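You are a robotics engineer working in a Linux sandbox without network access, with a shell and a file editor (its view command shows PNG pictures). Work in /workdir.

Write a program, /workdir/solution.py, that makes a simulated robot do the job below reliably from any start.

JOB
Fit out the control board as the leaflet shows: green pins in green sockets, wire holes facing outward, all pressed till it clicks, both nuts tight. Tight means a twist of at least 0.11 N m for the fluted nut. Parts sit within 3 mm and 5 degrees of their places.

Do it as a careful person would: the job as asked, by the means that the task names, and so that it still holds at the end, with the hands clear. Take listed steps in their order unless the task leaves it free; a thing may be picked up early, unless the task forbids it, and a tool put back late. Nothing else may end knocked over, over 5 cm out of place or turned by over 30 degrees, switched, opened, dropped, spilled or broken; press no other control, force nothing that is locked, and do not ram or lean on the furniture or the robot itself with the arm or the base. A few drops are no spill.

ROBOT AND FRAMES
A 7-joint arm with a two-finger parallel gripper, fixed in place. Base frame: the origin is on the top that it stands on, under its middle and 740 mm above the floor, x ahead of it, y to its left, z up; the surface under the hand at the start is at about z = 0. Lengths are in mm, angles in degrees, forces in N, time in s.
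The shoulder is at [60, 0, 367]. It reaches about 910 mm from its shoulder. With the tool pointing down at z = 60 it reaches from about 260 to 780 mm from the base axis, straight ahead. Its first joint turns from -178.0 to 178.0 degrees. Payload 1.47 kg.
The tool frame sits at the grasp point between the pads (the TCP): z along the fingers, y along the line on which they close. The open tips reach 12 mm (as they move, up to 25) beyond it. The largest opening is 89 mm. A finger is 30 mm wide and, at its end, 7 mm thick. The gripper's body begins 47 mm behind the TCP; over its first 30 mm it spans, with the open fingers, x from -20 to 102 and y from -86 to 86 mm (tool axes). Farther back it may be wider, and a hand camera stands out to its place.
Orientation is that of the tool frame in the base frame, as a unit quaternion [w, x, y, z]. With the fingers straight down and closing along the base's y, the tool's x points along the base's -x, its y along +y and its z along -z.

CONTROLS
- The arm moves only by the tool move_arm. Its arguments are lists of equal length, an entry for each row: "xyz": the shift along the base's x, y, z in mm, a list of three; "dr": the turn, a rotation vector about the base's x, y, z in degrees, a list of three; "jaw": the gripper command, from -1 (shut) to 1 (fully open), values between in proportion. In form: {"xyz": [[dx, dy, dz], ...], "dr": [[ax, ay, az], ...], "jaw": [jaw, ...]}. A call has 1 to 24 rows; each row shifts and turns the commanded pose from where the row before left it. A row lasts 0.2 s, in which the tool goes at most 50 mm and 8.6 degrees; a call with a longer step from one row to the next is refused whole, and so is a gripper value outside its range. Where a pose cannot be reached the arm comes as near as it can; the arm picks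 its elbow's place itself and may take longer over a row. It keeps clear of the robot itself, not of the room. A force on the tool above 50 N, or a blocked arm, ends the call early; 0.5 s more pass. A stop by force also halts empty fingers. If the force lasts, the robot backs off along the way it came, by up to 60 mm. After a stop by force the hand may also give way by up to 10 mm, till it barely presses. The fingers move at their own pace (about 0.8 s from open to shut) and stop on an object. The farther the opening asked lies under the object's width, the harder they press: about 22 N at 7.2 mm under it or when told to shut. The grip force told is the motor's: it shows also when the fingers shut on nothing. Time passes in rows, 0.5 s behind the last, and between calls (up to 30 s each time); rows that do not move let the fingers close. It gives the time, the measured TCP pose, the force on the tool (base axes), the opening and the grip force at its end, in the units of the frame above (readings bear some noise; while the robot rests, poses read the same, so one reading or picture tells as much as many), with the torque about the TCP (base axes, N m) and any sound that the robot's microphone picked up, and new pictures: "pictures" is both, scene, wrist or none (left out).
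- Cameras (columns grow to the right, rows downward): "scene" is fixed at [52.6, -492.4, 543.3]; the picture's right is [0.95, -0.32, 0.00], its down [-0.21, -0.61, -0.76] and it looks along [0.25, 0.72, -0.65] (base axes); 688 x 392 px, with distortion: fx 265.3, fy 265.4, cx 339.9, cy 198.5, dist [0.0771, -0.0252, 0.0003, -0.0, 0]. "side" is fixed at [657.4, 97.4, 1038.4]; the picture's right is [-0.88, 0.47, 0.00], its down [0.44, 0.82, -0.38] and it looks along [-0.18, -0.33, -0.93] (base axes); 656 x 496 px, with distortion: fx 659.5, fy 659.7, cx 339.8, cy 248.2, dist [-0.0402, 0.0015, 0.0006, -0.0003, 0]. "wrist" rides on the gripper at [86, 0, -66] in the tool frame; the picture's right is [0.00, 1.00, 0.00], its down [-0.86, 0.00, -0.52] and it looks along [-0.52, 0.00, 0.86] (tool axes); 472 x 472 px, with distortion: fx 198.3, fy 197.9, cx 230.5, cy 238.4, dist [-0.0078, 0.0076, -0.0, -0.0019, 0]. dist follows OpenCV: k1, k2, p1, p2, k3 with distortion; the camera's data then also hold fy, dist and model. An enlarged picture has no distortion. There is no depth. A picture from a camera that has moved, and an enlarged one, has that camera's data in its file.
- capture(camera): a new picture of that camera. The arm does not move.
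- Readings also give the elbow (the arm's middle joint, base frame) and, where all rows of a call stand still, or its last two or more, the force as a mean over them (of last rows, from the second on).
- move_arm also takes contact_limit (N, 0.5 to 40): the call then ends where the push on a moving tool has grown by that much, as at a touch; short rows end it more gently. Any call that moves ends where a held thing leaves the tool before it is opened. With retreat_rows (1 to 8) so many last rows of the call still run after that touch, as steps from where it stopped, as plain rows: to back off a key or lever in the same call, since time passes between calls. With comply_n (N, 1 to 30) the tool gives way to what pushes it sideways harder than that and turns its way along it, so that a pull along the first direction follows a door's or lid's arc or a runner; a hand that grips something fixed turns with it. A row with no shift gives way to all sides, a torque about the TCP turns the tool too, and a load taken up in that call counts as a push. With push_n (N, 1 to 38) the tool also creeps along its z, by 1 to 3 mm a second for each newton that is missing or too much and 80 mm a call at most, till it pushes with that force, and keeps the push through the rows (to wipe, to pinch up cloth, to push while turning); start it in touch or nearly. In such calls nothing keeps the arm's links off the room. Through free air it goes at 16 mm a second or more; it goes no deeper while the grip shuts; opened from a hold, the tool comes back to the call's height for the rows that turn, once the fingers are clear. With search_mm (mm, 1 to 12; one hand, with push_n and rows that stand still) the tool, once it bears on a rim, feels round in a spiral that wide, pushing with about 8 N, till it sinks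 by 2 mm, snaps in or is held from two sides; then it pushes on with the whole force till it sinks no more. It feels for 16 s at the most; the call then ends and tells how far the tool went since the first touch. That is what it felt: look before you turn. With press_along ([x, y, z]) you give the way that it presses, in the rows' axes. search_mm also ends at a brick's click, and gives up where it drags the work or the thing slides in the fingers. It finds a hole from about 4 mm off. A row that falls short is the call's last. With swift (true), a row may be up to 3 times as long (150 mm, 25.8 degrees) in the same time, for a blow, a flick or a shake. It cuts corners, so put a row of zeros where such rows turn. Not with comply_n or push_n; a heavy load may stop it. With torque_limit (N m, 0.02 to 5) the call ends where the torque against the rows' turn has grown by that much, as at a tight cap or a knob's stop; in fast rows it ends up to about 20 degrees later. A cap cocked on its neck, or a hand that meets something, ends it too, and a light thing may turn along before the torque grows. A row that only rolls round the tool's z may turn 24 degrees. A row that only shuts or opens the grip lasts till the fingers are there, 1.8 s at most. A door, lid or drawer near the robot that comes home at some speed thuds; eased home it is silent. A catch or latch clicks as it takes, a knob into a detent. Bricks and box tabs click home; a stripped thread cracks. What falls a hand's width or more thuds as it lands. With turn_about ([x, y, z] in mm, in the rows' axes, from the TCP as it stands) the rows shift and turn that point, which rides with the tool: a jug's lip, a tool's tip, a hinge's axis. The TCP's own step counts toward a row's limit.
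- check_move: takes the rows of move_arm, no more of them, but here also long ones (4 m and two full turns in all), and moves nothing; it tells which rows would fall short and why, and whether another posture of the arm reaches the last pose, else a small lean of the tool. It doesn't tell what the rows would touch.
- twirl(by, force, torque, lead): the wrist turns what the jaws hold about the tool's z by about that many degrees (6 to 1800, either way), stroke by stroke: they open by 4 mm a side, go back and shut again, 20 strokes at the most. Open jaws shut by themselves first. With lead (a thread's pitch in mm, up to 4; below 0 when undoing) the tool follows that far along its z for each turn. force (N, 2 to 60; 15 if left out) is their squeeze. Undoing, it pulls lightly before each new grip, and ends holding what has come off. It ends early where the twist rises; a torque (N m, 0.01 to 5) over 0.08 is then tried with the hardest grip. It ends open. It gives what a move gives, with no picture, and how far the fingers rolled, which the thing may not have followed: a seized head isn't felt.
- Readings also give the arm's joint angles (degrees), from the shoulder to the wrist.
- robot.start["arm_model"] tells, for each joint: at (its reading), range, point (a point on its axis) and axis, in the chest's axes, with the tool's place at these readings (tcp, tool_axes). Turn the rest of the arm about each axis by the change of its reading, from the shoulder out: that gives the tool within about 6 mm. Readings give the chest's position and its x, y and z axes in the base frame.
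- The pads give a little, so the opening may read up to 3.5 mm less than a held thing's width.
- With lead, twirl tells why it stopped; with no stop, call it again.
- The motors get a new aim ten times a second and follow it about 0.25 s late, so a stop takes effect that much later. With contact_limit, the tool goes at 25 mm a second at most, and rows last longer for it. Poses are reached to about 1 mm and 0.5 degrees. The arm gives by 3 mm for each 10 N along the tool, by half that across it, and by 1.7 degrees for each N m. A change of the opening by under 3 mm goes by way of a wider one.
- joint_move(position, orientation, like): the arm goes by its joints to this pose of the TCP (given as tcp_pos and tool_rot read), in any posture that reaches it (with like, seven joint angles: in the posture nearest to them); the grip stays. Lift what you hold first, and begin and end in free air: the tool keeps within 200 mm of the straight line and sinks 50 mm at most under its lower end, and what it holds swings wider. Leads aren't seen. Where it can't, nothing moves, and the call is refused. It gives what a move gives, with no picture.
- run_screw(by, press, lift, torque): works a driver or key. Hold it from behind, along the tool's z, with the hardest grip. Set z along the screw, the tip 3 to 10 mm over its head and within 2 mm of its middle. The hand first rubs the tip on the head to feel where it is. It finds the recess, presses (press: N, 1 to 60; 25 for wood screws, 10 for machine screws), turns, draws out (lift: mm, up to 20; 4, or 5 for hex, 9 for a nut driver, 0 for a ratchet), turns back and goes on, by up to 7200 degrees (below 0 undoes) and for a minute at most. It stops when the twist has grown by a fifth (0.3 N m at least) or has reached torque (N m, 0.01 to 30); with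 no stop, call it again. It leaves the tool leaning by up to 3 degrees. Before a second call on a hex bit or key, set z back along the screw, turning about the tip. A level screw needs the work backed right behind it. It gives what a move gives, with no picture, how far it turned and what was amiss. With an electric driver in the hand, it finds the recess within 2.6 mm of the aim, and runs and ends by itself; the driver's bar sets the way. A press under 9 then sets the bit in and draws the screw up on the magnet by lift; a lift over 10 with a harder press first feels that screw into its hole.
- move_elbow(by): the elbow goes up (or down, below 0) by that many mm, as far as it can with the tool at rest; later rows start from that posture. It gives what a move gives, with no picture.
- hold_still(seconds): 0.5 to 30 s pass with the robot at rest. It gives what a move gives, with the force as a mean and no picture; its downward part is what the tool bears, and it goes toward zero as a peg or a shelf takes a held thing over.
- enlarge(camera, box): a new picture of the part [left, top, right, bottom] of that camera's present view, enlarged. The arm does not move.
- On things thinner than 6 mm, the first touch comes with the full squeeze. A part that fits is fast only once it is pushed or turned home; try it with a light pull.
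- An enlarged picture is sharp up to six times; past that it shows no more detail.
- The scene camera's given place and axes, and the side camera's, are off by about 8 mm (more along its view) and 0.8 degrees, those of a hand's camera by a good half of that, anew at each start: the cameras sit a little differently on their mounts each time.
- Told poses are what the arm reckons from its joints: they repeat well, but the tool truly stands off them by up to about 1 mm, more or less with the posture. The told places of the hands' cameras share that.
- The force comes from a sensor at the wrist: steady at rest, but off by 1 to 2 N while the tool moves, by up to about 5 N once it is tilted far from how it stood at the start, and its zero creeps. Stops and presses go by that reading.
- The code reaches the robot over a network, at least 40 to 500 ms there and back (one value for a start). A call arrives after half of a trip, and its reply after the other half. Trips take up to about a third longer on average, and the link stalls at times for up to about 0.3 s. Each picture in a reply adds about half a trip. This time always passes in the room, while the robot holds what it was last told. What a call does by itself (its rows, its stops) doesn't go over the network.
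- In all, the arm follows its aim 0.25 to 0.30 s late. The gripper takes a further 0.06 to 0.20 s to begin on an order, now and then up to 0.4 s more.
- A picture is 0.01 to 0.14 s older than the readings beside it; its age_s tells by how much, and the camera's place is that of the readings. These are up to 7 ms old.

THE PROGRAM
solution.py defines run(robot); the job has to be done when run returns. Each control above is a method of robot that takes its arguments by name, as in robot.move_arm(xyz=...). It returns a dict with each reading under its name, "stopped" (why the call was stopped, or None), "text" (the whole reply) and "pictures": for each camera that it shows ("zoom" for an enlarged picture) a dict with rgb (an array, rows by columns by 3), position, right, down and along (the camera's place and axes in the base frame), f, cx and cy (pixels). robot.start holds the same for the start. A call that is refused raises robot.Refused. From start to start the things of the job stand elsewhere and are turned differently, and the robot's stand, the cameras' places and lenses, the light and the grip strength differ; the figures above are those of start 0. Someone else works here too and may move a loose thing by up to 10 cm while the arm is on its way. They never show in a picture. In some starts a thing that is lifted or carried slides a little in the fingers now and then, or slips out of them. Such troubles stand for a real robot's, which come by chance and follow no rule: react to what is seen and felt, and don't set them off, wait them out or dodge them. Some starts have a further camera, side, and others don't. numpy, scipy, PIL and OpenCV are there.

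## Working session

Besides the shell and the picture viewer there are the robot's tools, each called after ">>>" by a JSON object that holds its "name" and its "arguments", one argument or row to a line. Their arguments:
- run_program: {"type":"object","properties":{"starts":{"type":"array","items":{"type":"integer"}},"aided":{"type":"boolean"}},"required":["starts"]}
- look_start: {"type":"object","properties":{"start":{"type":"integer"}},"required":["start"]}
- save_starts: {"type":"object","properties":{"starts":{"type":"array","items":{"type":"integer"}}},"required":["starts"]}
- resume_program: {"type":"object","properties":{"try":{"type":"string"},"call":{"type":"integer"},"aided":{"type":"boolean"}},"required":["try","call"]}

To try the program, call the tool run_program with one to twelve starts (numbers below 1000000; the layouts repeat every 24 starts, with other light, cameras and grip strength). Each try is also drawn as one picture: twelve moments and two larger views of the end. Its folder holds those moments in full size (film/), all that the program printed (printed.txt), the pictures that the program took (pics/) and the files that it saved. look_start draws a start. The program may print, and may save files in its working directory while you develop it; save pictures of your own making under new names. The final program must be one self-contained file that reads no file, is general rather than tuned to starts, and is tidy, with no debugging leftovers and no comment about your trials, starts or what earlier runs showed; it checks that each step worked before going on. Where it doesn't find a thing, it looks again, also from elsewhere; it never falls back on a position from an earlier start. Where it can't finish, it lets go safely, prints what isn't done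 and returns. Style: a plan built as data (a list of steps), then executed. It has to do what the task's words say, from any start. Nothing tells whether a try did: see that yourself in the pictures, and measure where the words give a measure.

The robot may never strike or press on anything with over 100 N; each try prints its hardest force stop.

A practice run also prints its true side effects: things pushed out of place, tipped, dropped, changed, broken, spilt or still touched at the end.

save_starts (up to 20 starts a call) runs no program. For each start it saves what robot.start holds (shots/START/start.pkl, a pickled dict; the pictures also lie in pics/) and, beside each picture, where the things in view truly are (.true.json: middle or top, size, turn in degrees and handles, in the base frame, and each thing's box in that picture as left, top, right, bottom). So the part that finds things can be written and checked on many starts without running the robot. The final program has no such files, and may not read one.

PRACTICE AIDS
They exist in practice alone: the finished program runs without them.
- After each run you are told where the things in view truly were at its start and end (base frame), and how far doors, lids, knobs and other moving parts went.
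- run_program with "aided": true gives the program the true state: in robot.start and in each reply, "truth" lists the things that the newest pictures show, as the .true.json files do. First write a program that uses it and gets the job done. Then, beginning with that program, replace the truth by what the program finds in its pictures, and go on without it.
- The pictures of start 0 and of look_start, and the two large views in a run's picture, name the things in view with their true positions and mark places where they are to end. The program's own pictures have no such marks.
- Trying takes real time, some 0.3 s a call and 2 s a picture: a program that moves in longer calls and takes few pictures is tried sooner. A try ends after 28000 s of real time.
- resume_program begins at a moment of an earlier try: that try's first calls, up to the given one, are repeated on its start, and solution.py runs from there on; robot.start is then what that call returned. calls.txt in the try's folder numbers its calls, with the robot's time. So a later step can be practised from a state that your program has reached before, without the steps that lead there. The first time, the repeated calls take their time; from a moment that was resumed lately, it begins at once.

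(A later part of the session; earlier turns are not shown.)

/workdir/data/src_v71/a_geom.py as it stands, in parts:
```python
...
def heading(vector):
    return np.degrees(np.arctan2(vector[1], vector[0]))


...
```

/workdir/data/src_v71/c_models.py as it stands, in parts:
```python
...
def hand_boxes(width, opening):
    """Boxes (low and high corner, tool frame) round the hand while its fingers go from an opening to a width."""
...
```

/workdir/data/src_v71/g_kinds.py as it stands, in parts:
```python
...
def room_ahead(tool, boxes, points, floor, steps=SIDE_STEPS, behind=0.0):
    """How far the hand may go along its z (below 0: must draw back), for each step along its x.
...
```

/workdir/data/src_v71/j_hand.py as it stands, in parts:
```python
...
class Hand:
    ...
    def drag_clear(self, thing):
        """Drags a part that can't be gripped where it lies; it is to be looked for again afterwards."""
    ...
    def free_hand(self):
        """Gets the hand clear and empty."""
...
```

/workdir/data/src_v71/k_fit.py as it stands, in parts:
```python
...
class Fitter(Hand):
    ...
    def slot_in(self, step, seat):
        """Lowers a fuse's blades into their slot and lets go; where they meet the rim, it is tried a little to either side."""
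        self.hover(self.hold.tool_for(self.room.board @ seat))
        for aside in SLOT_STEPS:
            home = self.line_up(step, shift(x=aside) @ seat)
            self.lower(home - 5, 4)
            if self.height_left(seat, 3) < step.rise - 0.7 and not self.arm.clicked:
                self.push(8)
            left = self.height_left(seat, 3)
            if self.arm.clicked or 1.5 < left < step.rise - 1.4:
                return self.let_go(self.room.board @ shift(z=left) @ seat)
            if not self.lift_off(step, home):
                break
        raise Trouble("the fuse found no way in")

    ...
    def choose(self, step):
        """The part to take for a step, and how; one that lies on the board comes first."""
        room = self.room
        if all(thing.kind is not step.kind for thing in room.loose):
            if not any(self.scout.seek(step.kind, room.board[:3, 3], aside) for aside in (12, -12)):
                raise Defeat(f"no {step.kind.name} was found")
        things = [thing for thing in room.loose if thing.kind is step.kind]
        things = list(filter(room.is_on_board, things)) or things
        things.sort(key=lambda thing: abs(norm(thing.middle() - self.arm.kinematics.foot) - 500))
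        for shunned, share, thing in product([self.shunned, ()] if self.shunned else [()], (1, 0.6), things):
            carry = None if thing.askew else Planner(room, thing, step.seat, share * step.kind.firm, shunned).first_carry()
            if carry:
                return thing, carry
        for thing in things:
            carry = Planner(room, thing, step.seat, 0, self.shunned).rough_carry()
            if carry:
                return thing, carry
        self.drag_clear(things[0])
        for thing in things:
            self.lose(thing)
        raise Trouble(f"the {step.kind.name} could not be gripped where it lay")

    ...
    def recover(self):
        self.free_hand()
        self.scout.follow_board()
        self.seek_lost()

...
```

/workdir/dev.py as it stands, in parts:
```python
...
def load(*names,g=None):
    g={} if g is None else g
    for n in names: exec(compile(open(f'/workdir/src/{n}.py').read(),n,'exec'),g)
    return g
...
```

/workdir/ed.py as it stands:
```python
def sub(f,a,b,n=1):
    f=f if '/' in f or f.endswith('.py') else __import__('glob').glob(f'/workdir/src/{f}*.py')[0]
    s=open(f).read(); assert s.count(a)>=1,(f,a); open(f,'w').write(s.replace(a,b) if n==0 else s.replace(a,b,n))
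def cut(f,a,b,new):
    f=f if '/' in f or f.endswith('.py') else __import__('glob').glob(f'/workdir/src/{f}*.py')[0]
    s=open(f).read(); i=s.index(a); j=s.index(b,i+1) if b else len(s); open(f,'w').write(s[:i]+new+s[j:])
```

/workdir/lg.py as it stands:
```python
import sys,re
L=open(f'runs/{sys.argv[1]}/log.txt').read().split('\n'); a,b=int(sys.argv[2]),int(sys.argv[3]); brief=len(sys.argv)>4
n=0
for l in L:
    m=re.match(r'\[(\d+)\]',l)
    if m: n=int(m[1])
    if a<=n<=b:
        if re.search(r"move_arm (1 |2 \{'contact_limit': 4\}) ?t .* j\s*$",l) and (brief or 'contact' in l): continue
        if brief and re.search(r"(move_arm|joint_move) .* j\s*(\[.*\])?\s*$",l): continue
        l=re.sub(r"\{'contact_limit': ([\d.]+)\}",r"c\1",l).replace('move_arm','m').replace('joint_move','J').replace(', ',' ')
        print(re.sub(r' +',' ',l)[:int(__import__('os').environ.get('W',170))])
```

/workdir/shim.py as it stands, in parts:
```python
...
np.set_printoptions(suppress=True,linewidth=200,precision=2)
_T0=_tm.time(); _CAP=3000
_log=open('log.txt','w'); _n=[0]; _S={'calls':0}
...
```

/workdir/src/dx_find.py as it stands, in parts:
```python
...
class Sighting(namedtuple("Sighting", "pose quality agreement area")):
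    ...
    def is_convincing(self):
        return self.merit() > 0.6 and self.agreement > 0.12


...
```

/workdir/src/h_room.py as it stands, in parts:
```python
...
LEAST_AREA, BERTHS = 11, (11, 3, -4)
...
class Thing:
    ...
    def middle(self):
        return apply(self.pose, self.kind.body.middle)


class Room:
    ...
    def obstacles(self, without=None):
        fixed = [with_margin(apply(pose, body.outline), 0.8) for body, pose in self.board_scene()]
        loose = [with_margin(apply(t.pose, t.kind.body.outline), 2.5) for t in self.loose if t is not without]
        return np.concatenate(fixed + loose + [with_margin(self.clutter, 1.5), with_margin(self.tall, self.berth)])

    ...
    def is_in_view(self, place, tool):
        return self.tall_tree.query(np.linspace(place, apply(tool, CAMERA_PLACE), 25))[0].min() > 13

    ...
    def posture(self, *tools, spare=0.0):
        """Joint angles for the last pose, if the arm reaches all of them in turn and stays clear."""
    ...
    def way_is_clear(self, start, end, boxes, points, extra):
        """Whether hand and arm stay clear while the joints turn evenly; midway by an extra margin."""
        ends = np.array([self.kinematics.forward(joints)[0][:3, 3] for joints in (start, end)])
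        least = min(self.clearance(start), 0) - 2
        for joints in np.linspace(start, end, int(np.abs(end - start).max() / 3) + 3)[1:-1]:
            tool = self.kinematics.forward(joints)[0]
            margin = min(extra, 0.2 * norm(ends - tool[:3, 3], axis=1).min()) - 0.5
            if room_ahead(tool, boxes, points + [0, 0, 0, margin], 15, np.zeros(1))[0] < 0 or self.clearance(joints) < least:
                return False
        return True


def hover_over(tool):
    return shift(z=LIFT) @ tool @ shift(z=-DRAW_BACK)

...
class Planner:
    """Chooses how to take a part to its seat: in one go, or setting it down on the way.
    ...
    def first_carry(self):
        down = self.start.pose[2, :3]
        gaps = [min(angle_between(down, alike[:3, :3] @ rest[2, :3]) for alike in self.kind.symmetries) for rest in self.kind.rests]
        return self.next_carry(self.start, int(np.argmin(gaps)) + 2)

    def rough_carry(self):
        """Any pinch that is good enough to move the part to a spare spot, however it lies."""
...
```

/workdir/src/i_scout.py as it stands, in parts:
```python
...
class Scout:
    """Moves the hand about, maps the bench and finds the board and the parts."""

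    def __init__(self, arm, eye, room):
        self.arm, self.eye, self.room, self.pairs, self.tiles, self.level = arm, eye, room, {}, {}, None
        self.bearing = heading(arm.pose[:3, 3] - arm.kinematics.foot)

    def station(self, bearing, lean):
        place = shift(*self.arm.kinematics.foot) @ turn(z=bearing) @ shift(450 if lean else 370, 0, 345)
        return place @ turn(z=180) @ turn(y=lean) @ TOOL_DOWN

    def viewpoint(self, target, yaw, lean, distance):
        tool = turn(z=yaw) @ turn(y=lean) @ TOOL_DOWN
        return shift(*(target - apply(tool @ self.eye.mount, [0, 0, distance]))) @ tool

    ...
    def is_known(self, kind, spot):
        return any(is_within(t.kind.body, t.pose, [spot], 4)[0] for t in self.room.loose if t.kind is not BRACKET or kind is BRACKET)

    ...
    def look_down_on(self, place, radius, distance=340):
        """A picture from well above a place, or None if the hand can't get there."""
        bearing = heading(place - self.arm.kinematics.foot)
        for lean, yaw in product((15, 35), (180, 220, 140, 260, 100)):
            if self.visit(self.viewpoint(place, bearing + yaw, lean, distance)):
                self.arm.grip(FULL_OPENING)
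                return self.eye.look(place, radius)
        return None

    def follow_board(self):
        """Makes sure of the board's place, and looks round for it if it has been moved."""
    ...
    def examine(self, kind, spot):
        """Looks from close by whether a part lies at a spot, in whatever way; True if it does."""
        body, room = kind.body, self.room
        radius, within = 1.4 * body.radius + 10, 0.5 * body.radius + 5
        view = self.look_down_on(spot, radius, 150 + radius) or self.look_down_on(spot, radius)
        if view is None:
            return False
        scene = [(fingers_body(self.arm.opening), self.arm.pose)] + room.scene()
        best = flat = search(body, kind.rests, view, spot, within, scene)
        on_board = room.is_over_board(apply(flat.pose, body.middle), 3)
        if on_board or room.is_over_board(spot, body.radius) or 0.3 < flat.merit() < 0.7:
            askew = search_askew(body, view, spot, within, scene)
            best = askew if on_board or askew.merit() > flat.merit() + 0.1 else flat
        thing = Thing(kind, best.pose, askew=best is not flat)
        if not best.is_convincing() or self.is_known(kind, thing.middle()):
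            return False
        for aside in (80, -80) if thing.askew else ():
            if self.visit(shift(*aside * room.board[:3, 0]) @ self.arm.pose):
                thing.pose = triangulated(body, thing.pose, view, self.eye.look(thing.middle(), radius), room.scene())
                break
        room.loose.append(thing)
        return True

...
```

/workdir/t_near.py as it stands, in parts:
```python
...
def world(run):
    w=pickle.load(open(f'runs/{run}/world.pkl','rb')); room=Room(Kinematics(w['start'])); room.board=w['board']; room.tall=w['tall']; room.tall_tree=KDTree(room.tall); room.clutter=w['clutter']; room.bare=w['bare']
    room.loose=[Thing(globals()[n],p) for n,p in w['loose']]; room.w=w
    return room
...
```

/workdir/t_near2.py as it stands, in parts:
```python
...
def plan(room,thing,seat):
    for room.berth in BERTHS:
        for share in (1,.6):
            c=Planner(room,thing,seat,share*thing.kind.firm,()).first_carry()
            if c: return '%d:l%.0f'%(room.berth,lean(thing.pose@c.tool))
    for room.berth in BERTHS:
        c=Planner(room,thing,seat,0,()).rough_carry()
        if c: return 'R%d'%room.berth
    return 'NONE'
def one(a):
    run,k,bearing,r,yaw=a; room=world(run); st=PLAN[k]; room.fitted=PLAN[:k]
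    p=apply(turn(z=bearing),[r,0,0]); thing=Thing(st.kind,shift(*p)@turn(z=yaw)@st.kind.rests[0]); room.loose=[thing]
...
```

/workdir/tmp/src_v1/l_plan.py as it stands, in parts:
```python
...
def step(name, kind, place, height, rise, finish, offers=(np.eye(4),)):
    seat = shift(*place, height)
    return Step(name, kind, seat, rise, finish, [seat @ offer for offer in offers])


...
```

```bash
cd /workdir && cat > tmp/e.py <<'E'
import sys; sys.path.insert(0,'/workdir')
from ed import *
cut('k_fit',"        for shunned, share, thing in product(","        self.drag_clear(things[0])",'''        for room.berth in BERTHS:
            for shunned, share, thing in product([self.shunned, ()] if self.shunned else [()], (1, 0.6), things):
                carry = None if thing.askew else Planner(room, thing, step.seat, share * step.kind.firm, shunned).first_carry()
                if carry:
                    return thing, carry
            for thing in things:
                carry = Planner(room, thing, step.seat, 0, self.shunned).rough_carry()
                if carry:
                    return thing, carry
''')
sub('k_fit','''        self.free_hand()
        self.scout.follow_board()''','''        self.free_hand()
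        self.room.berth = BERTHS[0]
        self.scout.follow_board()''')
sub('k_fit',"step.rise - 0.7 and","step.rise - 0.4 and")
sub('i_scout',"product((15, 35), (180, 220, 140, 260, 100))","product((15, 35, -5, -25), (180, 220, 140, 260, 100))")
sub('i_scout','''    """Moves the hand about, maps the bench and finds the board and the parts."""
''','''    """Moves the hand about, maps the bench and finds the board and the parts.

    finds: the kinds and places of parts that were found again; a place that keeps coming up may hold a mere look-alike.
    """
''')
sub('i_scout',"self.bearing = heading(arm.pose[:3, 3] - arm.kinematics.foot)","self.bearing, self.finds = heading(arm.pose[:3, 3] - arm.kinematics.foot), []")
sub('i_scout','''        if not best.is_convincing() or self.is_known(kind, thing.middle()):
            return False
''','''        repeats = sum(found is kind and norm((place - thing.middle())[:2]) < 6 for found, place in self.finds)
        if not best.is_convincing() or self.is_known(kind, thing.middle()) or repeats >= 2:
            return False
        self.finds.append((kind, thing.middle()))
''')
sub('i_scout','''                    return True
        return False

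    def survey''','''                    return True
        self.finds.clear()
        return False

    def survey''')
E
python3 tmp/e.py; python3 - <<'E'
from t_near import *
room=world('033_start17'); K=room.kinematics
class A: pass
s=Scout.__new__(Scout); s.room=room; s.arm=A(); s.arm.kinematics=K; s.eye=A(); s.eye.mount=room.w['mount']
for place in ([160,-39,5],[200,-100,5],[800,-300,5],[720,-450,5],[400,-520,5]):
  place=np.array(place,float)
  for d in (180,340):
    out=[]
    for l,y in product((15,35,-5,-25,55),(180,220,140,260,100)):
        g=s.viewpoint(place,heading(place-K.foot)+y,l,d)
        if room_ahead(g,hand_boxes(89,89),room.obstacles()+[0,0,0,20],0,np.zeros(1))[0]>=0 and room.posture(g) is not None: out.append((l,y,room.is_in_view(place,g)))
    print(place,d,out[:6])
E
```

```text
[160. -39.   5.] 180 []
[160. -39.   5.] 340 [(-5, 180, np.True_), (-5, 220, np.True_), (-5, 140, np.True_), (-25, 180, np.True_), (-25, 220, np.True_), (-25, 140, np.True_)]
[ 200. -100.    5.] 180 [(-25, 180, np.True_), (-25, 220, np.True_)]
[ 200. -100.    5.] 340 [(35, 260, np.True_), (-5, 180, np.True_), (-5, 220, np.True_), (-5, 140, np.True_), (-5, 260, np.True_), (-5, 100, np.True_)]
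[ 800. -300.    5.] 180 [(55, 180, np.True_)]
[ 800. -300.    5.] 340 [(55, 180, np.True_), (55, 220, np.True_)]
[ 720. -450.    5.] 180 []
[ 720. -450.    5.] 340 [(35, 180, np.True_), (35, 140, np.True_), (55, 180, np.True_), (55, 140, np.True_)]
[ 400. -520.    5.] 180 []
[ 400. -520.    5.] 340 [(55, 140, np.False_)]
```

```bash
cd /workdir && sed -i 's/product((15, 35, -5, -25), (180/product((15, 35, 55, -5, -25), (180/' src/i_scout.py && for s in 12 13 14 15 16 17; do cp runs/033_start$s/world.pkl data/w7_$s.pkl; done; python3 - <<'E'
import pickle
k={s:int(round(pickle.load(open(f'data/w7_{s}.pkl','rb'))['start']['tcp_pos'][0])) for s in range(12,18)}; print(k)
cfg={None:([],[]),
 k[17]:([11,12,13,14,15,16],[]),
 k[12]:([0,4,11,12,13,14,15,16],[(11,'hover'),(12,'low'),(13,'low'),(14,'hover'),(15,'low'),(16,'hover')]),
 k[14]:([3,4,5,6,7,8,9,10],[(6,'hover'),(7,'low'),(8,'low'),(9,'hover'),(10,'low')]),
 k[15]:([0,1,2,7,10,11,12,13,14],[(1,'hover'),(2,'away'),(10,'hover'),(11,'low'),(13,'hover'),(14,'low')])}
open('steps.txt','w').write(repr(cfg))
E
sed -i 's/_CAP=3000/_CAP=2000/' shim.py; python3 build.py shim.py t_steps.py t_x.py
```

```text
{12: 454, 13: 273, 14: 404, 15: -24, 16: 100, 17: 315}
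```

>>> {"name": "run_program", "arguments": {
  "starts": [17,12,14,15],
  "aided": true
}}

```text
start 17: the program ran to its end; ended at 743 s after 282 calls; force stops 0; side effects: none; picture: runs/034_start17/film.png
truly, at the start (base frame, mm): control board middle [447.0, -297.0, 31.0], turned -180.0 degrees; tall spacer middle [739.0, -188.0, 16.0], turned -47.0 degrees; tall spacer middle [525.0, -93.0, 16.0], turned 26.0 degrees; fan bracket middle [288.0, -278.0, 7.0], turned -94.0 degrees; axis driver middle [393.0, -109.0, 11.0], turned 165.0 degrees; axis driver middle [581.0, -27.0, 11.0], turned 78.0 degrees; axis driver middle [616.0, -236.0, 11.0], turned 142.0 degrees; extruder driver middle [573.0, -175.0, 11.0], turned 122.0 degrees; extruder driver middle [601.0, -118.0, 11.0], turned -133.0 degrees; radio module middle [708.0, -278.0, 7.0], turned 79.0 degrees; terminal block middle [427.0, -55.0, 12.0], turned -156.0 degrees; terminal block middle [156.0, -248.0, 12.0], turned -149.0 degrees; terminal block middle [271.0, -33.0, 12.0], turned 89.0 degrees; flat fuse middle [197.0, -252.0, 3.0], turned -108.0 degrees; flat fuse middle [123.0, -311.0, 3.0], turned -45.0 degrees; fluted nut middle [161.0, -40.0, 6.0], turned -87.0 degrees
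truly, at the end (base frame, mm): control board middle [446.0, -296.0, 31.0], turned -180.0 degrees; tall spacer middle [366.0, -287.0, 32.0], turned -49.0 degrees; tall spacer middle [525.0, -285.0, 32.0], turned 0.0 degrees; fan bracket middle [445.0, -286.0, 54.0], turned 1.0 degrees; axis driver middle [393.0, -109.0, 11.0], turned 165.0 degrees; axis driver middle [581.0, -27.0, 11.0], turned 78.0 degrees; axis driver middle [616.0, -236.0, 11.0], turned 142.0 degrees; extruder driver middle [573.0, -175.0, 11.0], turned 122.0 degrees; extruder driver middle [601.0, -118.0, 11.0], turned -133.0 degrees; radio module middle [708.0, -278.0, 7.0], turned 79.0 degrees; terminal block middle [427.0, -55.0, 12.0], turned -156.0 degrees; terminal block middle [156.0, -248.0, 12.0], turned -149.0 degrees; terminal block middle [271.0, -33.0, 12.0], turned 89.0 degrees; flat fuse middle [197.0, -252.0, 3.0], turned -108.0 degrees; flat fuse middle [123.0, -311.0, 3.0], turned -45.0 degrees; fluted nut middle [366.0, -287.0, 61.0], turned -41.0 degrees
real 613

start 12: the program ran to its end; ended at 2070 s after 810 calls; force stops 0; side effects: none; picture: runs/034_start12/film.png
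truly, at the start (base frame, mm): control board middle [495.0, 62.0, 31.0], turned -133.0 degrees; tall spacer middle [580.0, 172.0, 16.0], turned -49.0 degrees; tall spacer middle [652.0, 113.0, 16.0], turned 20.0 degrees; fan bracket middle [420.0, -79.0, 7.0], turned -49.0 degrees; axis driver middle [572.0, -42.0, 11.0], turned 174.0 degrees; axis driver middle [441.0, 196.0, 11.0], turned -164.0 degrees; axis driver middle [645.0, 299.0, 11.0], turned -144.0 degrees; extruder driver middle [597.0, 215.0, 11.0], turned -125.0 degrees; extruder driver middle [475.0, 323.0, 11.0], turned 171.0 degrees; radio module middle [773.0, 286.0, 7.0], turned 157.0 degrees; terminal block middle [498.0, 235.0, 12.0], turned 108.0 degrees; terminal block middle [388.0, -149.0, 12.0], turned 163.0 degrees; terminal block middle [386.0, 266.0, 12.0], turned -5.0 degrees; flat fuse middle [366.0, 135.0, 3.0], turned 55.0 degrees; flat fuse middle [223.0, -136.0, 3.0], turned -151.0 degrees; fluted nut middle [329.0, -129.0, 6.0], turned -38.0 degrees
truly, at the end (base frame, mm): control board middle [494.0, 63.0, 31.0], turned -133.0 degrees; tall spacer middle [433.0, 11.0, 32.0], turned 12.0 degrees; tall spacer middle [542.0, 128.0, 32.0], turned -19.0 degrees; fan bracket middle [487.0, 69.0, 54.0], turned 47.0 degrees; axis driver middle [524.0, 109.0, 29.0], turned -133.0 degrees; axis driver middle [441.0, 196.0, 11.0], turned -164.0 degrees; axis driver middle [645.0, 299.0, 11.0], turned -144.0 degrees; extruder driver middle [603.0, 215.0, 11.0], turned -116.0 degrees; extruder driver middle [451.0, 30.0, 29.0], turned -133.0 degrees; radio module middle [773.0, 286.0, 7.0], turned 157.0 degrees; terminal block middle [498.0, 235.0, 12.0], turned 108.0 degrees;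 terminal block middle [388.0, -149.0, 12.0], turned 163.0 degrees; terminal block middle [386.0, 266.0, 12.0], turned -5.0 degrees; flat fuse middle [366.0, 135.0, 3.0], turned 55.0 degrees; flat fuse middle [223.0, -136.0, 3.0], turned -151.0 degrees; fluted nut middle [529.0, 594.0, 10.0], turned 131.0 degrees
ool got
second nut: the fingers did not close on the fluted nut as planned
second nut: the hand was stopped: stopped in row 3: the force on the tool changed by as much as was asked; the commanded pose now lies on the row's line, as far along as the tool got
second nut: the hand was stopped: stopped in row 3: the force on the tool changed by as much as was asked; the commanded pose now lies on the row's line, as far along as the tool got
second nut: the hand was stopped: stopped in row 2: the force on the tool changed by as much as was asked; the commanded pose now lies on the row's line, as far along as the tool got
second nut: the hand was stopped: stopped in row 4: the force on the tool changed by as much as was asked; the commanded pose now lies on the row's line, as far along as the tool got
second nut: the hand was stopped: stopped in row 4: the force on the tool changed by as much as was asked; the commanded pose now lies on the row's line, as far along as the tool got
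second nut: the hand was stopped: stopped in row 2: the force on the tool changed by as much as was asked; the commanded pose now lies on the row's line, as far along as the tool got
second nut: the hand was stopped: stopped in row 4: the force on the tool changed by as much as was asked; the commanded pose now lies on the row's line, as far along as the tool got
second nut: the hand was stopped: stopped in row 3: the force on the tool changed by as much as was asked; the commanded pose now lies on the row's line, as far along as the tool got
second nut: the hand was stopped: stopped in row 2: the force on the tool changed by as much as was asked; the commanded pose now lies on the row's line, as far along as the tool got
second nut: the hand was stopped: stopped in row 4: the force on the tool changed by as much as was asked; the commanded pose now lies on the row's line, as far along as the tool got
second nut: the hand was stopped: stopped in row 2: the force on the tool changed by as much as was asked; the commanded pose now lies on the row's line, as far along as the tool got
second nut: the hand was stopped: stopped in row 2: the force on the tool changed by as much as was asked; the commanded pose now lies on the row's line, as far along as the tool got
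second nut: the hand was stopped: stopped in row 3: the force on the tool changed by as much as was asked; the commanded pose now lies on the row's line, as far along as the tool got
NOT DONE second nut failed 20 times
real 1560

start 14: the program ran to its end; ended at 1709 s after 1066 calls; force stops 0; side effects: none; picture: runs/034_start14/film.png
truly, at the start (base frame, mm): control board middle [454.0, -288.0, 31.0], turned -173.0 degrees; tall spacer middle [528.0, -142.0, 16.0], turned -34.0 degrees; tall spacer middle [636.0, -144.0, 16.0], turned 64.0 degrees; fan bracket middle [297.0, -306.0, 7.0], turned -89.0 degrees; axis driver middle [741.0, -390.0, 11.0], turned -59.0 degrees; axis driver middle [730.0, -192.0, 11.0], turned 49.0 degrees; axis driver middle [739.0, -109.0, 11.0], turned 155.0 degrees; extruder driver middle [637.0, -270.0, 11.0], turned 135.0 degrees; extruder driver middle [670.0, -201.0, 11.0], turned 19.0 degrees; radio module middle [632.0, -315.0, 7.0], turned 39.0 degrees; terminal block middle [214.0, -252.0, 12.0], turned -102.0 degrees; terminal block middle [441.0, -120.0, 12.0], turned 131.0 degrees; terminal block middle [375.0, -136.0, 12.0], turned -133.0 degrees; flat fuse middle [215.0, -75.0, 3.0], turned -16.0 degrees; flat fuse middle [361.0, -62.0, 3.0], turned 132.0 degrees; fluted nut middle [443.0, 16.0, 6.0], turned -151.0 degrees
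truly, at the end (base frame, mm): control board middle [454.0, -288.0, 31.0], turned -173.0 degrees; tall spacer middle [528.0, -142.0, 16.0], turned -34.0 degrees; tall spacer middle [636.0, -144.0, 16.0], turned 64.0 degrees; fan bracket middle [297.0, -306.0, 7.0], turned -89.0 degrees; axis driver middle [741.0, -390.0, 11.0], turned -59.0 degrees; axis driver middle [730.0, -192.0, 11.0], turned 49.0 degrees; axis driver middle [739.0, -109.0, 11.0], turned 155.0 degrees; extruder driver middle [426.0, -282.0, 29.0], turned -173.0 degrees; extruder driver middle [399.0, -285.0, 29.0], turned -173.0 degrees; radio module middle [377.0, -237.0, 25.0], turned -173.0 degrees; terminal block middle [490.0, -223.0, 28.0], turned -173.0 degrees; terminal block middle [520.0, -219.0, 28.0], turned -174.0 degrees; terminal block middle [461.0, -226.0, 28.0], turned -173.0 degrees; flat fuse middle [431.0, -230.0, 28.0], turned 7.0 degrees; flat fuse middle [407.0, -233.0, 27.0], turned 7.0 degrees; fluted nut middle [443.0, 16.0, 6.0], turned -151.0 degrees
driver in E0: the extruder driver is not where it was expected
terminal block in BED: the green terminal block has slipped out of the fingers
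terminal block in HOT: the hand was stopped: stopped in row 2: the force on the tool changed by as much as was asked; the commanded pose now lies on the row's line, as far along as the tool got
terminal block in HOT: the hand was stopped: stopped in row 2: the force on the tool changed by as much as was asked; the commanded pose now lies on the row's line, as far along as the tool got
terminal block in HOT: the hand was stopped: stopped in row 3: the force on the tool changed by as much as was asked; the commanded pose now lies on the row's line, as far along as the tool got
terminal block in HOT: the hand was stopped: stopped in row 14: the held thing left the tool; the commanded pose is now the measured one
terminal block in HOT: the arm did not get there: stopped in row 1: the held thing left the tool; the commanded pose is now the measured one
fuse in 15A: the blue fuse has slipped out of the fingers
fuse in 10A: the arm did not get there: the held thing left the tool; the commanded pose is now the measured one
fuse in 10A: the red fuse has slipped out of the fingers
radio module: the radio module has slipped out of the fingers
radio module: the arm did not get there: stopped in row 1: the held thing left the tool; the commanded pose is now the measured one
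radio module: the radio module is not where it was expected
real 1220

start 15: the program ran to its end; ended at 2246 s after 1169 calls; force stops 0; side effects: none; picture: runs/034_start15/film.png
truly, at the start (base frame, mm): control board middle [313.0, 400.0, 31.0], turned -90.0 degrees; tall spacer middle [438.0, 374.0, 16.0], turned -47.0 degrees; tall spacer middle [219.0, 639.0, 16.0], turned 0.0 degrees; fan bracket middle [365.0, 251.0, 7.0], turned -1.0 degrees; axis driver middle [352.0, 754.0, 11.0], turned -48.0 degrees; axis driver middle [430.0, 742.0, 11.0], turned 82.0 degrees; axis driver middle [270.0, 667.0, 11.0], turned -61.0 degrees; extruder driver middle [129.0, 374.0, 11.0], turned -43.0 degrees; extruder driver middle [446.0, 573.0, 11.0], turned 5.0 degrees; radio module middle [181.0, 503.0, 7.0], turned -62.0 degrees; terminal block middle [82.0, 375.0, 12.0], turned 152.0 degrees; terminal block middle [230.0, 607.0, 12.0], turned 119.0 degrees; terminal block middle [272.0, 198.0, 12.0], turned -107.0 degrees; flat fuse middle [154.0, 312.0, 3.0], turned 84.0 degrees; flat fuse middle [374.0, 121.0, 3.0], turned -80.0 degrees; fluted nut middle [308.0, 85.0, 6.0], turned -104.0 degrees
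truly, at the end (base frame, mm): control board middle [313.0, 400.0, 31.0], turned -90.0 degrees; tall spacer middle [303.0, 480.0, 32.0], turned -65.0 degrees; tall spacer middle [303.0, 320.0, 32.0], turned -29.0 degrees; fan bracket middle [128.0, 489.0, 7.0], turned -98.0 degrees; axis driver middle [303.0, 427.0, 29.0], turned -90.0 degrees; axis driver middle [303.0, 400.0, 29.0], turned -90.0 degrees; axis driver middle [303.0, 454.0, 29.0], turned -90.0 degrees; extruder driver middle [129.0, 374.0, 11.0], turned -43.0 degrees; extruder driver middle [446.0, 573.0, 11.0], turned 5.0 degrees; radio module middle [252.0, 330.0, 25.0], turned -90.0 degrees; terminal block middle [82.0, 375.0, 12.0], turned 152.0 degrees; terminal block middle [230.0, 607.0, 12.0], turned 119.0 degrees; terminal block middle [252.0, 414.0, 28.0], turned -90.0 degrees; flat fuse middle [154.0, 312.0, 3.0], turned 84.0 degrees; flat fuse middle [374.0, 121.0, 3.0], turned -80.0 degrees; fluted nut middle [308.0, 85.0, 6.0], turned -104.0 degrees
driver in Y: the axis driver has slipped out of the fingers
driver in Z: the axis driver has slipped out of the fingers
radio module: the radio module has slipped out of the fingers
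first spacer: the spacer has slipped out of the fingers
fan bracket: the fan bracket has slipped out of the fingers
solution.py:263: RuntimeWarning: invalid value encountered in sqrt
  return np.sqrt(55.0 ** 2 - (opening / 2 - 9.4) ** 2) - 30.0
fan bracket: the part could not be brought into a fit grip
NOT DONE DEV TIME CAP
real 2055
```

```bash
cd /workdir; grep -n "DROPPED" runs/034_start12/log.txt | cut -c1-140; n=$(grep "DROPPED second nut" runs/034_start12/log.txt | head -1 | sed 's/^\[\([0-9]*\)\].*/\1/'); W=170 python3 lg.py 034_start12 $n 2000 b | grep -v "sight BOARD\|askew\|examine False\|leads\|search NUT 3" | head -70
```

```text
112:[79] DROPPED first spacer hover at [540.88 127.73 121.69]
261:[188] DROPPED second spacer low at [433.57   9.34  85.  ]
327:[233] DROPPED fan bracket low at [486.84  68.21  85.57]
478:[342] DROPPED first nut hover at [540.86 128.04 151.34]Traceback (most recent call last):
  File "/workdir/lg.py", line 2, in <module>
    L=open(f'runs/{sys.argv[1]}/log.txt').read().split('\n'); a,b=int(sys.argv[2]),int(sys.argv[3]); brief=len(sys.argv)>4
                                                                                   ~~~^^^^^^^^^^^^^
ValueError: invalid literal for int() with base 10: 'b'
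```

```bash
cd /workdir && n=$(grep "DROPPED fan br" runs/034_start15/log.txt | head -1 | sed 's/^\[\([0-9]*\)\].*/\1/'); W=170 python3 lg.py 034_start15 $n 2000 b | grep -v "sight BOARD\|examine False\|slide\|check_hold" | head -70; sed -n '/def bracket_body/,/^def nut/p' src/c_models.py
```

```text
[509] DROPPED fan bracket hover at [302.64 400.52 144.89]
[509] !! line_up TROUBLE the fan bracket has slipped out of the fingers
[509] !! attempt TROUBLE the fan bracket has slipped out of the fingers
[517] askew BRACKET at [270.89 402.47 47.22] tilt 153 q 0.43 a 0.78 6.7s TRUE fan bracket d [ -3.89 -5.47 -11.22] yaw 96.0 tilt 137
[517] -- likenesses fan bracket [array([271. 402. 47.])] 8s
[521] search BRACKET 3 at [258.95 388.16 23.4 ] yaw -83 tilt 90 q 0.27 a 0.61 0.3s
[521] askew BRACKET at [267.75 397.49 37.32] tilt 137 q 0.71 a 0.96 6.0s TRUE fan bracket d [-0.75 -0.49 -1.32] yaw 96.0 tilt 137
[524] triangulated BRACKET moved [-0.23 -0.07 -1.39] tilt 136 TRUE fan bracket d [-0.52 -0.42 0.06] yaw 96.0 tilt 137
[524] -- examine True TRUE fan bracket d [ -3.89 -5.47 -11.22] yaw 96.0 tilt 137 14s
[524] -- seek fan bracket True 23s
[524] -- recover 26s
[524] -- standing_in False 0s
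[524] -- choose fan bracket: at [267.52 397.42 35.94] lean 0/None w 46.8 cost -2.0 ROUGH 1s
[529] sight BRACKET d [0.06 0.09 0.02] [ 0.34 -1.11 0.17] q 0.65 a 0.97
[529] search BRACKET 1 at [276.57 396. 21.83] yaw -84 tilt 0 q 0.40 a 0.51 0.2s
[529] sight BRACKET d [-0.6 -0.05 1.25] [0.8 0.32 0.4 ] q 0.65 a 0.97
[529] -- look_again TRUE fan bracket d [-0.52 -0.49 0.03] yaw 96.0 tilt 137 1s
[531] sight BRACKET d [0.13 0.06 0.06] [ 0.06 -0.07 0.11] q 0.65 a 0.96
[531] -- look_again TRUE fan bracket d [-0.65 -0.54 -0.03] yaw 96.0 tilt 137 1s
[537] sight BRACKET d [-0.24 -0.2 0. ] [-0. -0. 0.01] q 0.63 a 0.96
[537] -- close_on vs plan [ 0.24 -0.15 -0.33 0. -0.13 -0.01] marks 121 z 40.8 TRUE fan bracket d [-0.44 -0.19 -0.03] yaw 96.0 tilt 137 5s
[543] m 24 c2.5 t 941.1 [128.6 489.4 55.3] F [-0.1 0.4 -0.3] w 46.7 19.4 j stopped in row 10: TOUCH 
[546] -- lay_aside 10s
[546] -- likenesses fan bracket [] 0s
[550] -- leads fan bracket [array([127. 476. 6.])] 0s
[554] search BRACKET 3 at [125.53 477.22 6.99] yaw -11 tilt 180 q 0.51 a 0.88 0.3s
[554] -- examine True TRUE fan bracket d [-1. 1.11 1.27] yaw -11.0 tilt 180 2s
[554] -- seek fan bracket True 5s
[554] -- choose fan bracket: at [125.53 477.22 6.99] lean 0/None w 46.2 cost -3.4 ROUGH 81s
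[558] sight BRACKET d [0.39 0.33 0. ] [-0. -0. 0.28] q 0.48 a 0.97
[558] search BRACKET 3 at [125.95 477.51 7.03] yaw 170 tilt 180 q 0.49 a 0.97 0.4s
[558] sight BRACKET d [ 0.22 -0.18 0.61] [-0.94 -0.37 0. ] q 0.51 a 0.98
[558] -- look_again TRUE fan bracket d [ 0.07 -0.56 0.01] yaw -11.0 tilt 180 1s
[560] sight BRACKET d [-0.06 -0.22 -0. ] [-0. -0. -0.09] q 0.54 a 0.94
[560] -- look_again TRUE fan bracket d [ 0.13 -0.33 0.01] yaw -11.0 tilt 180 1s
[564] sight BRACKET d [ 0.82 -0.06 -0. ] [ 0. -0. 0.12] q 0.44 a 0.84
[564] -- close_on vs plan [ 1.2 -0.07 0.54 0. -0.36 -0.12] marks 292 z 13.5 TRUE fan bracket d [-0.7 -0.33 0.01] yaw -9.0 tilt 180 3s
[571] m 24 c2.5 t 1020.8 [128.7 489.4 27.6] F [0.2 -0.1 0.3] w 46.1 17.5 j stopped in row 23: TOUCH 
[574] -- lay_aside 17s
[574] -- likenesses fan bracket [] 0s
[578] -- leads fan bracket [array([130. 496. 6.])] 0s
[582] search BRACKET 3 at [129.82 489.99 6.99] yaw 82 tilt 180 q 0.38 a 0.93 0.3s
[582] askew BRACKET at [129.68 494.89 18.31] tilt 13 q 0.44 a 0.79 4.2s TRUE fan bracket d [ -0.68 -4.89 -11.31] yaw 82.0 tilt 180
[582] -- examine True TRUE fan bracket d [-0.83 -6.22 1.21] yaw 82.0 tilt 180 7s
[582] -- seek fan bracket True 9s
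[582] -- choose fan bracket: at [129.82 489.99 6.99] lean 0/None w 46.9 cost -3.2 ROUGH 74s
[586] sight BRACKET d [-0.33 -0.17 -0. ] [-0. 0. 0.78] q 0.48 a 0.99
[586] search BRACKET 3 at [129.46 489.82 6.99] yaw 83 tilt 180 q 0.49 a 0.99 0.4s
[586] sight BRACKET d [-0.12 -0.03 0.34] [-0.4 0.86 -0.04] q 0.50 a 0.99
[586] -- look_again TRUE fan bracket d [-0.5 0.18 0.01] yaw 82.0 tilt 180 1s
[588] sight BRACKET d [ 0.03 -0.42 -0. ] [-0. 0. -0.04] q 0.47 a 0.97
[588] -- look_again TRUE fan bracket d [-0.52 0.59 0.01] yaw 82.0 tilt 180 1s
[594] sight BRACKET d [ 0.14 0.39 -0. ] [-0. 0. -0.07] q 0.33 a 0.88
[594] -- close_on vs plan [-0.91 -0.08 0.03 -0. -0.05 0.07] marks 256 z 13.5 TRUE fan bracket d [0.04 0.26 0.01] yaw 81.0 tilt 180 4s
[601] m 24 c2.5 t 1105.1 [129.3 489.3 26.8] F [0.1 0.5 -0.1] w 46.1 17.2 j stopped in row 22: TOUCH 
[604] -- lay_aside 19s
[604] -- likenesses fan bracket [] 0s
[608] -- leads fan bracket [array([130. 494. 6.])] 1s
[612] search BRACKET 3 at [130.75 487.56 6.98] yaw 82 tilt 180 q 0.35 a 0.91 0.3s
[612] askew BRACKET at [130.1 492.58 18.89] tilt 13 q 0.43 a 0.81 4.4s TRUE fan bracket d [ -1.1 -5.58 -11.89] yaw -98.0 tilt 180
[612] -- examine True TRUE fan bracket d [-1.28 -6.58 1.21] yaw -98.0 tilt 180 6s
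[612] -- seek fan bracket True 9s
[612] -- choose fan bracket: at [130.75 487.56 6.98] lean 0/None w 46.8 cost -3.3 ROUGH 76s
[616] sight BRACKET d [-0.4 -0.47 -0. ] [-0. 0. -0.15] q 0.41 a 0.96
[616] search BRACKET 3 at [129.67 487.19 6.98] yaw 82 tilt 180 q 0.48 a 0.97 0.4s
[616] sight BRACKET d [ 0.03 0.01 -0.1 ] [-0.23 -0.03 -0.03] q 0.41 a 0.96
[616] -- look_again TRUE fan bracket d [-1.35 -0.09 0.02] yaw -98.0 tilt 180 1s
[618] sight BRACKET d [-0.58 -0.07 0. ] [-0. 0. 0.29] q 0.46 a 0.96
[618] -- look_again TRUE fan bracket d [-0.77 -0.02 0.02] yaw -98.0 tilt 180 1s
[622] sight BRACKET d [-0.14 -0.52 -0. ] [-0. 0. -0.06] q 0.35 a 0.88
def bracket_body():
    solids = [slab("lime", 45.8, 45.8, 1, 0, 8, bore=disc("lime", 0, 0, 31.9, 0, 8, 24))]
    for side in (-1, 1):
        solids.append(box("lime", side * 54.5, 0, 69, 17.9, 0, 8, bore=disc("lime", side * 80, 0, 5.7, 0, 8, 12)))
        for other in (-1, 1):
            solids += [box("lime", side * 17.55, other * 21.55, 10.7, 2.7, 8, 13), box("lime", side * 21.55, other * 17.55, 2.7, 10.7, 8, 13)]
    return Body(solids)


# ---------------------------------------------------------------- the hand

FULL_OPENING = 89.0
TOOL_DOWN = turn(y=180)
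CAMERA_PLACE = [86, 0, -66]


def tip_reach(opening):
    """How far the fingertips stand out beyond the TCP."""
    return np.sqrt(55.0 ** 2 - (opening / 2 - 9.4) ** 2) - 30.0


def fingertip_height(tool, opening):
    return apply(tool, list(product((-15, 15), (-opening / 2 - 7, opening / 2 + 7), [tip_reach(opening)])))[:, 2].min()


def fingers_body(opening):
    def plate(width, corner, inner, outer, short):
        arc = np.radians(np.linspace(0, 90, 5))
        end = tip_reach(opening) - short
        outline = [(width / 2 - corner * (1 - np.cos(a)), end - corner * (1 - np.sin(a))) for a in arc] + [(width / 2, end - 38)]
        return [Solid("black", [(sx * x, side * (opening / 2 + y), z) for sx in (-1, 1) for y in (inner, outer) for x, z in outline])
                for side in (-1, 1)]

    return Body(plate(30, 3, 0, 2, 1.4) + plate(32, 4, 2, 6.95, 0) + plate(16.3, 7, 6.95, 13.7, 7.8))


def hand_boxes(width, opening):
    """Boxes (low and high corner, tool frame) round the hand while its fingers go from an opening to a width."""
    tip, inner, outer = tip_reach(width), width / 2 + 1.2, opening / 2
    halves = [(15.3, inner, outer + 7, -26, tip), (8.2, inner, outer + 13.7, -26, tip - 7.8),
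              (12, inner, outer + 20, -45, -10), (12, 0, outer + 36, -50, -24)]
    boxes = [[(-x, min(side * a, side * b), back), (x, max(side * a, side * b), front)]
             for x, a, b, back, front in halves for side in (-1, 1)]
    knuckle = 62 + 0.3 * opening
    boxes += [[(-12, -knuckle, -82), (12, knuckle, -38)], [(-29, -55, -85), (29, 55, -44)], [(-41, -56, -250), (41, 56, -80)],
              [(72, -17, -104), (113, 17, -60)], [(30, -13, -132), (100, 13, -82)], [(-60, -28, -126), (-30, 28, -79)]]
    return np.array(boxes, float)

Exception ignored on flushing sys.stdout:
BrokenPipeError: [Errno 32] Broken pipe
```

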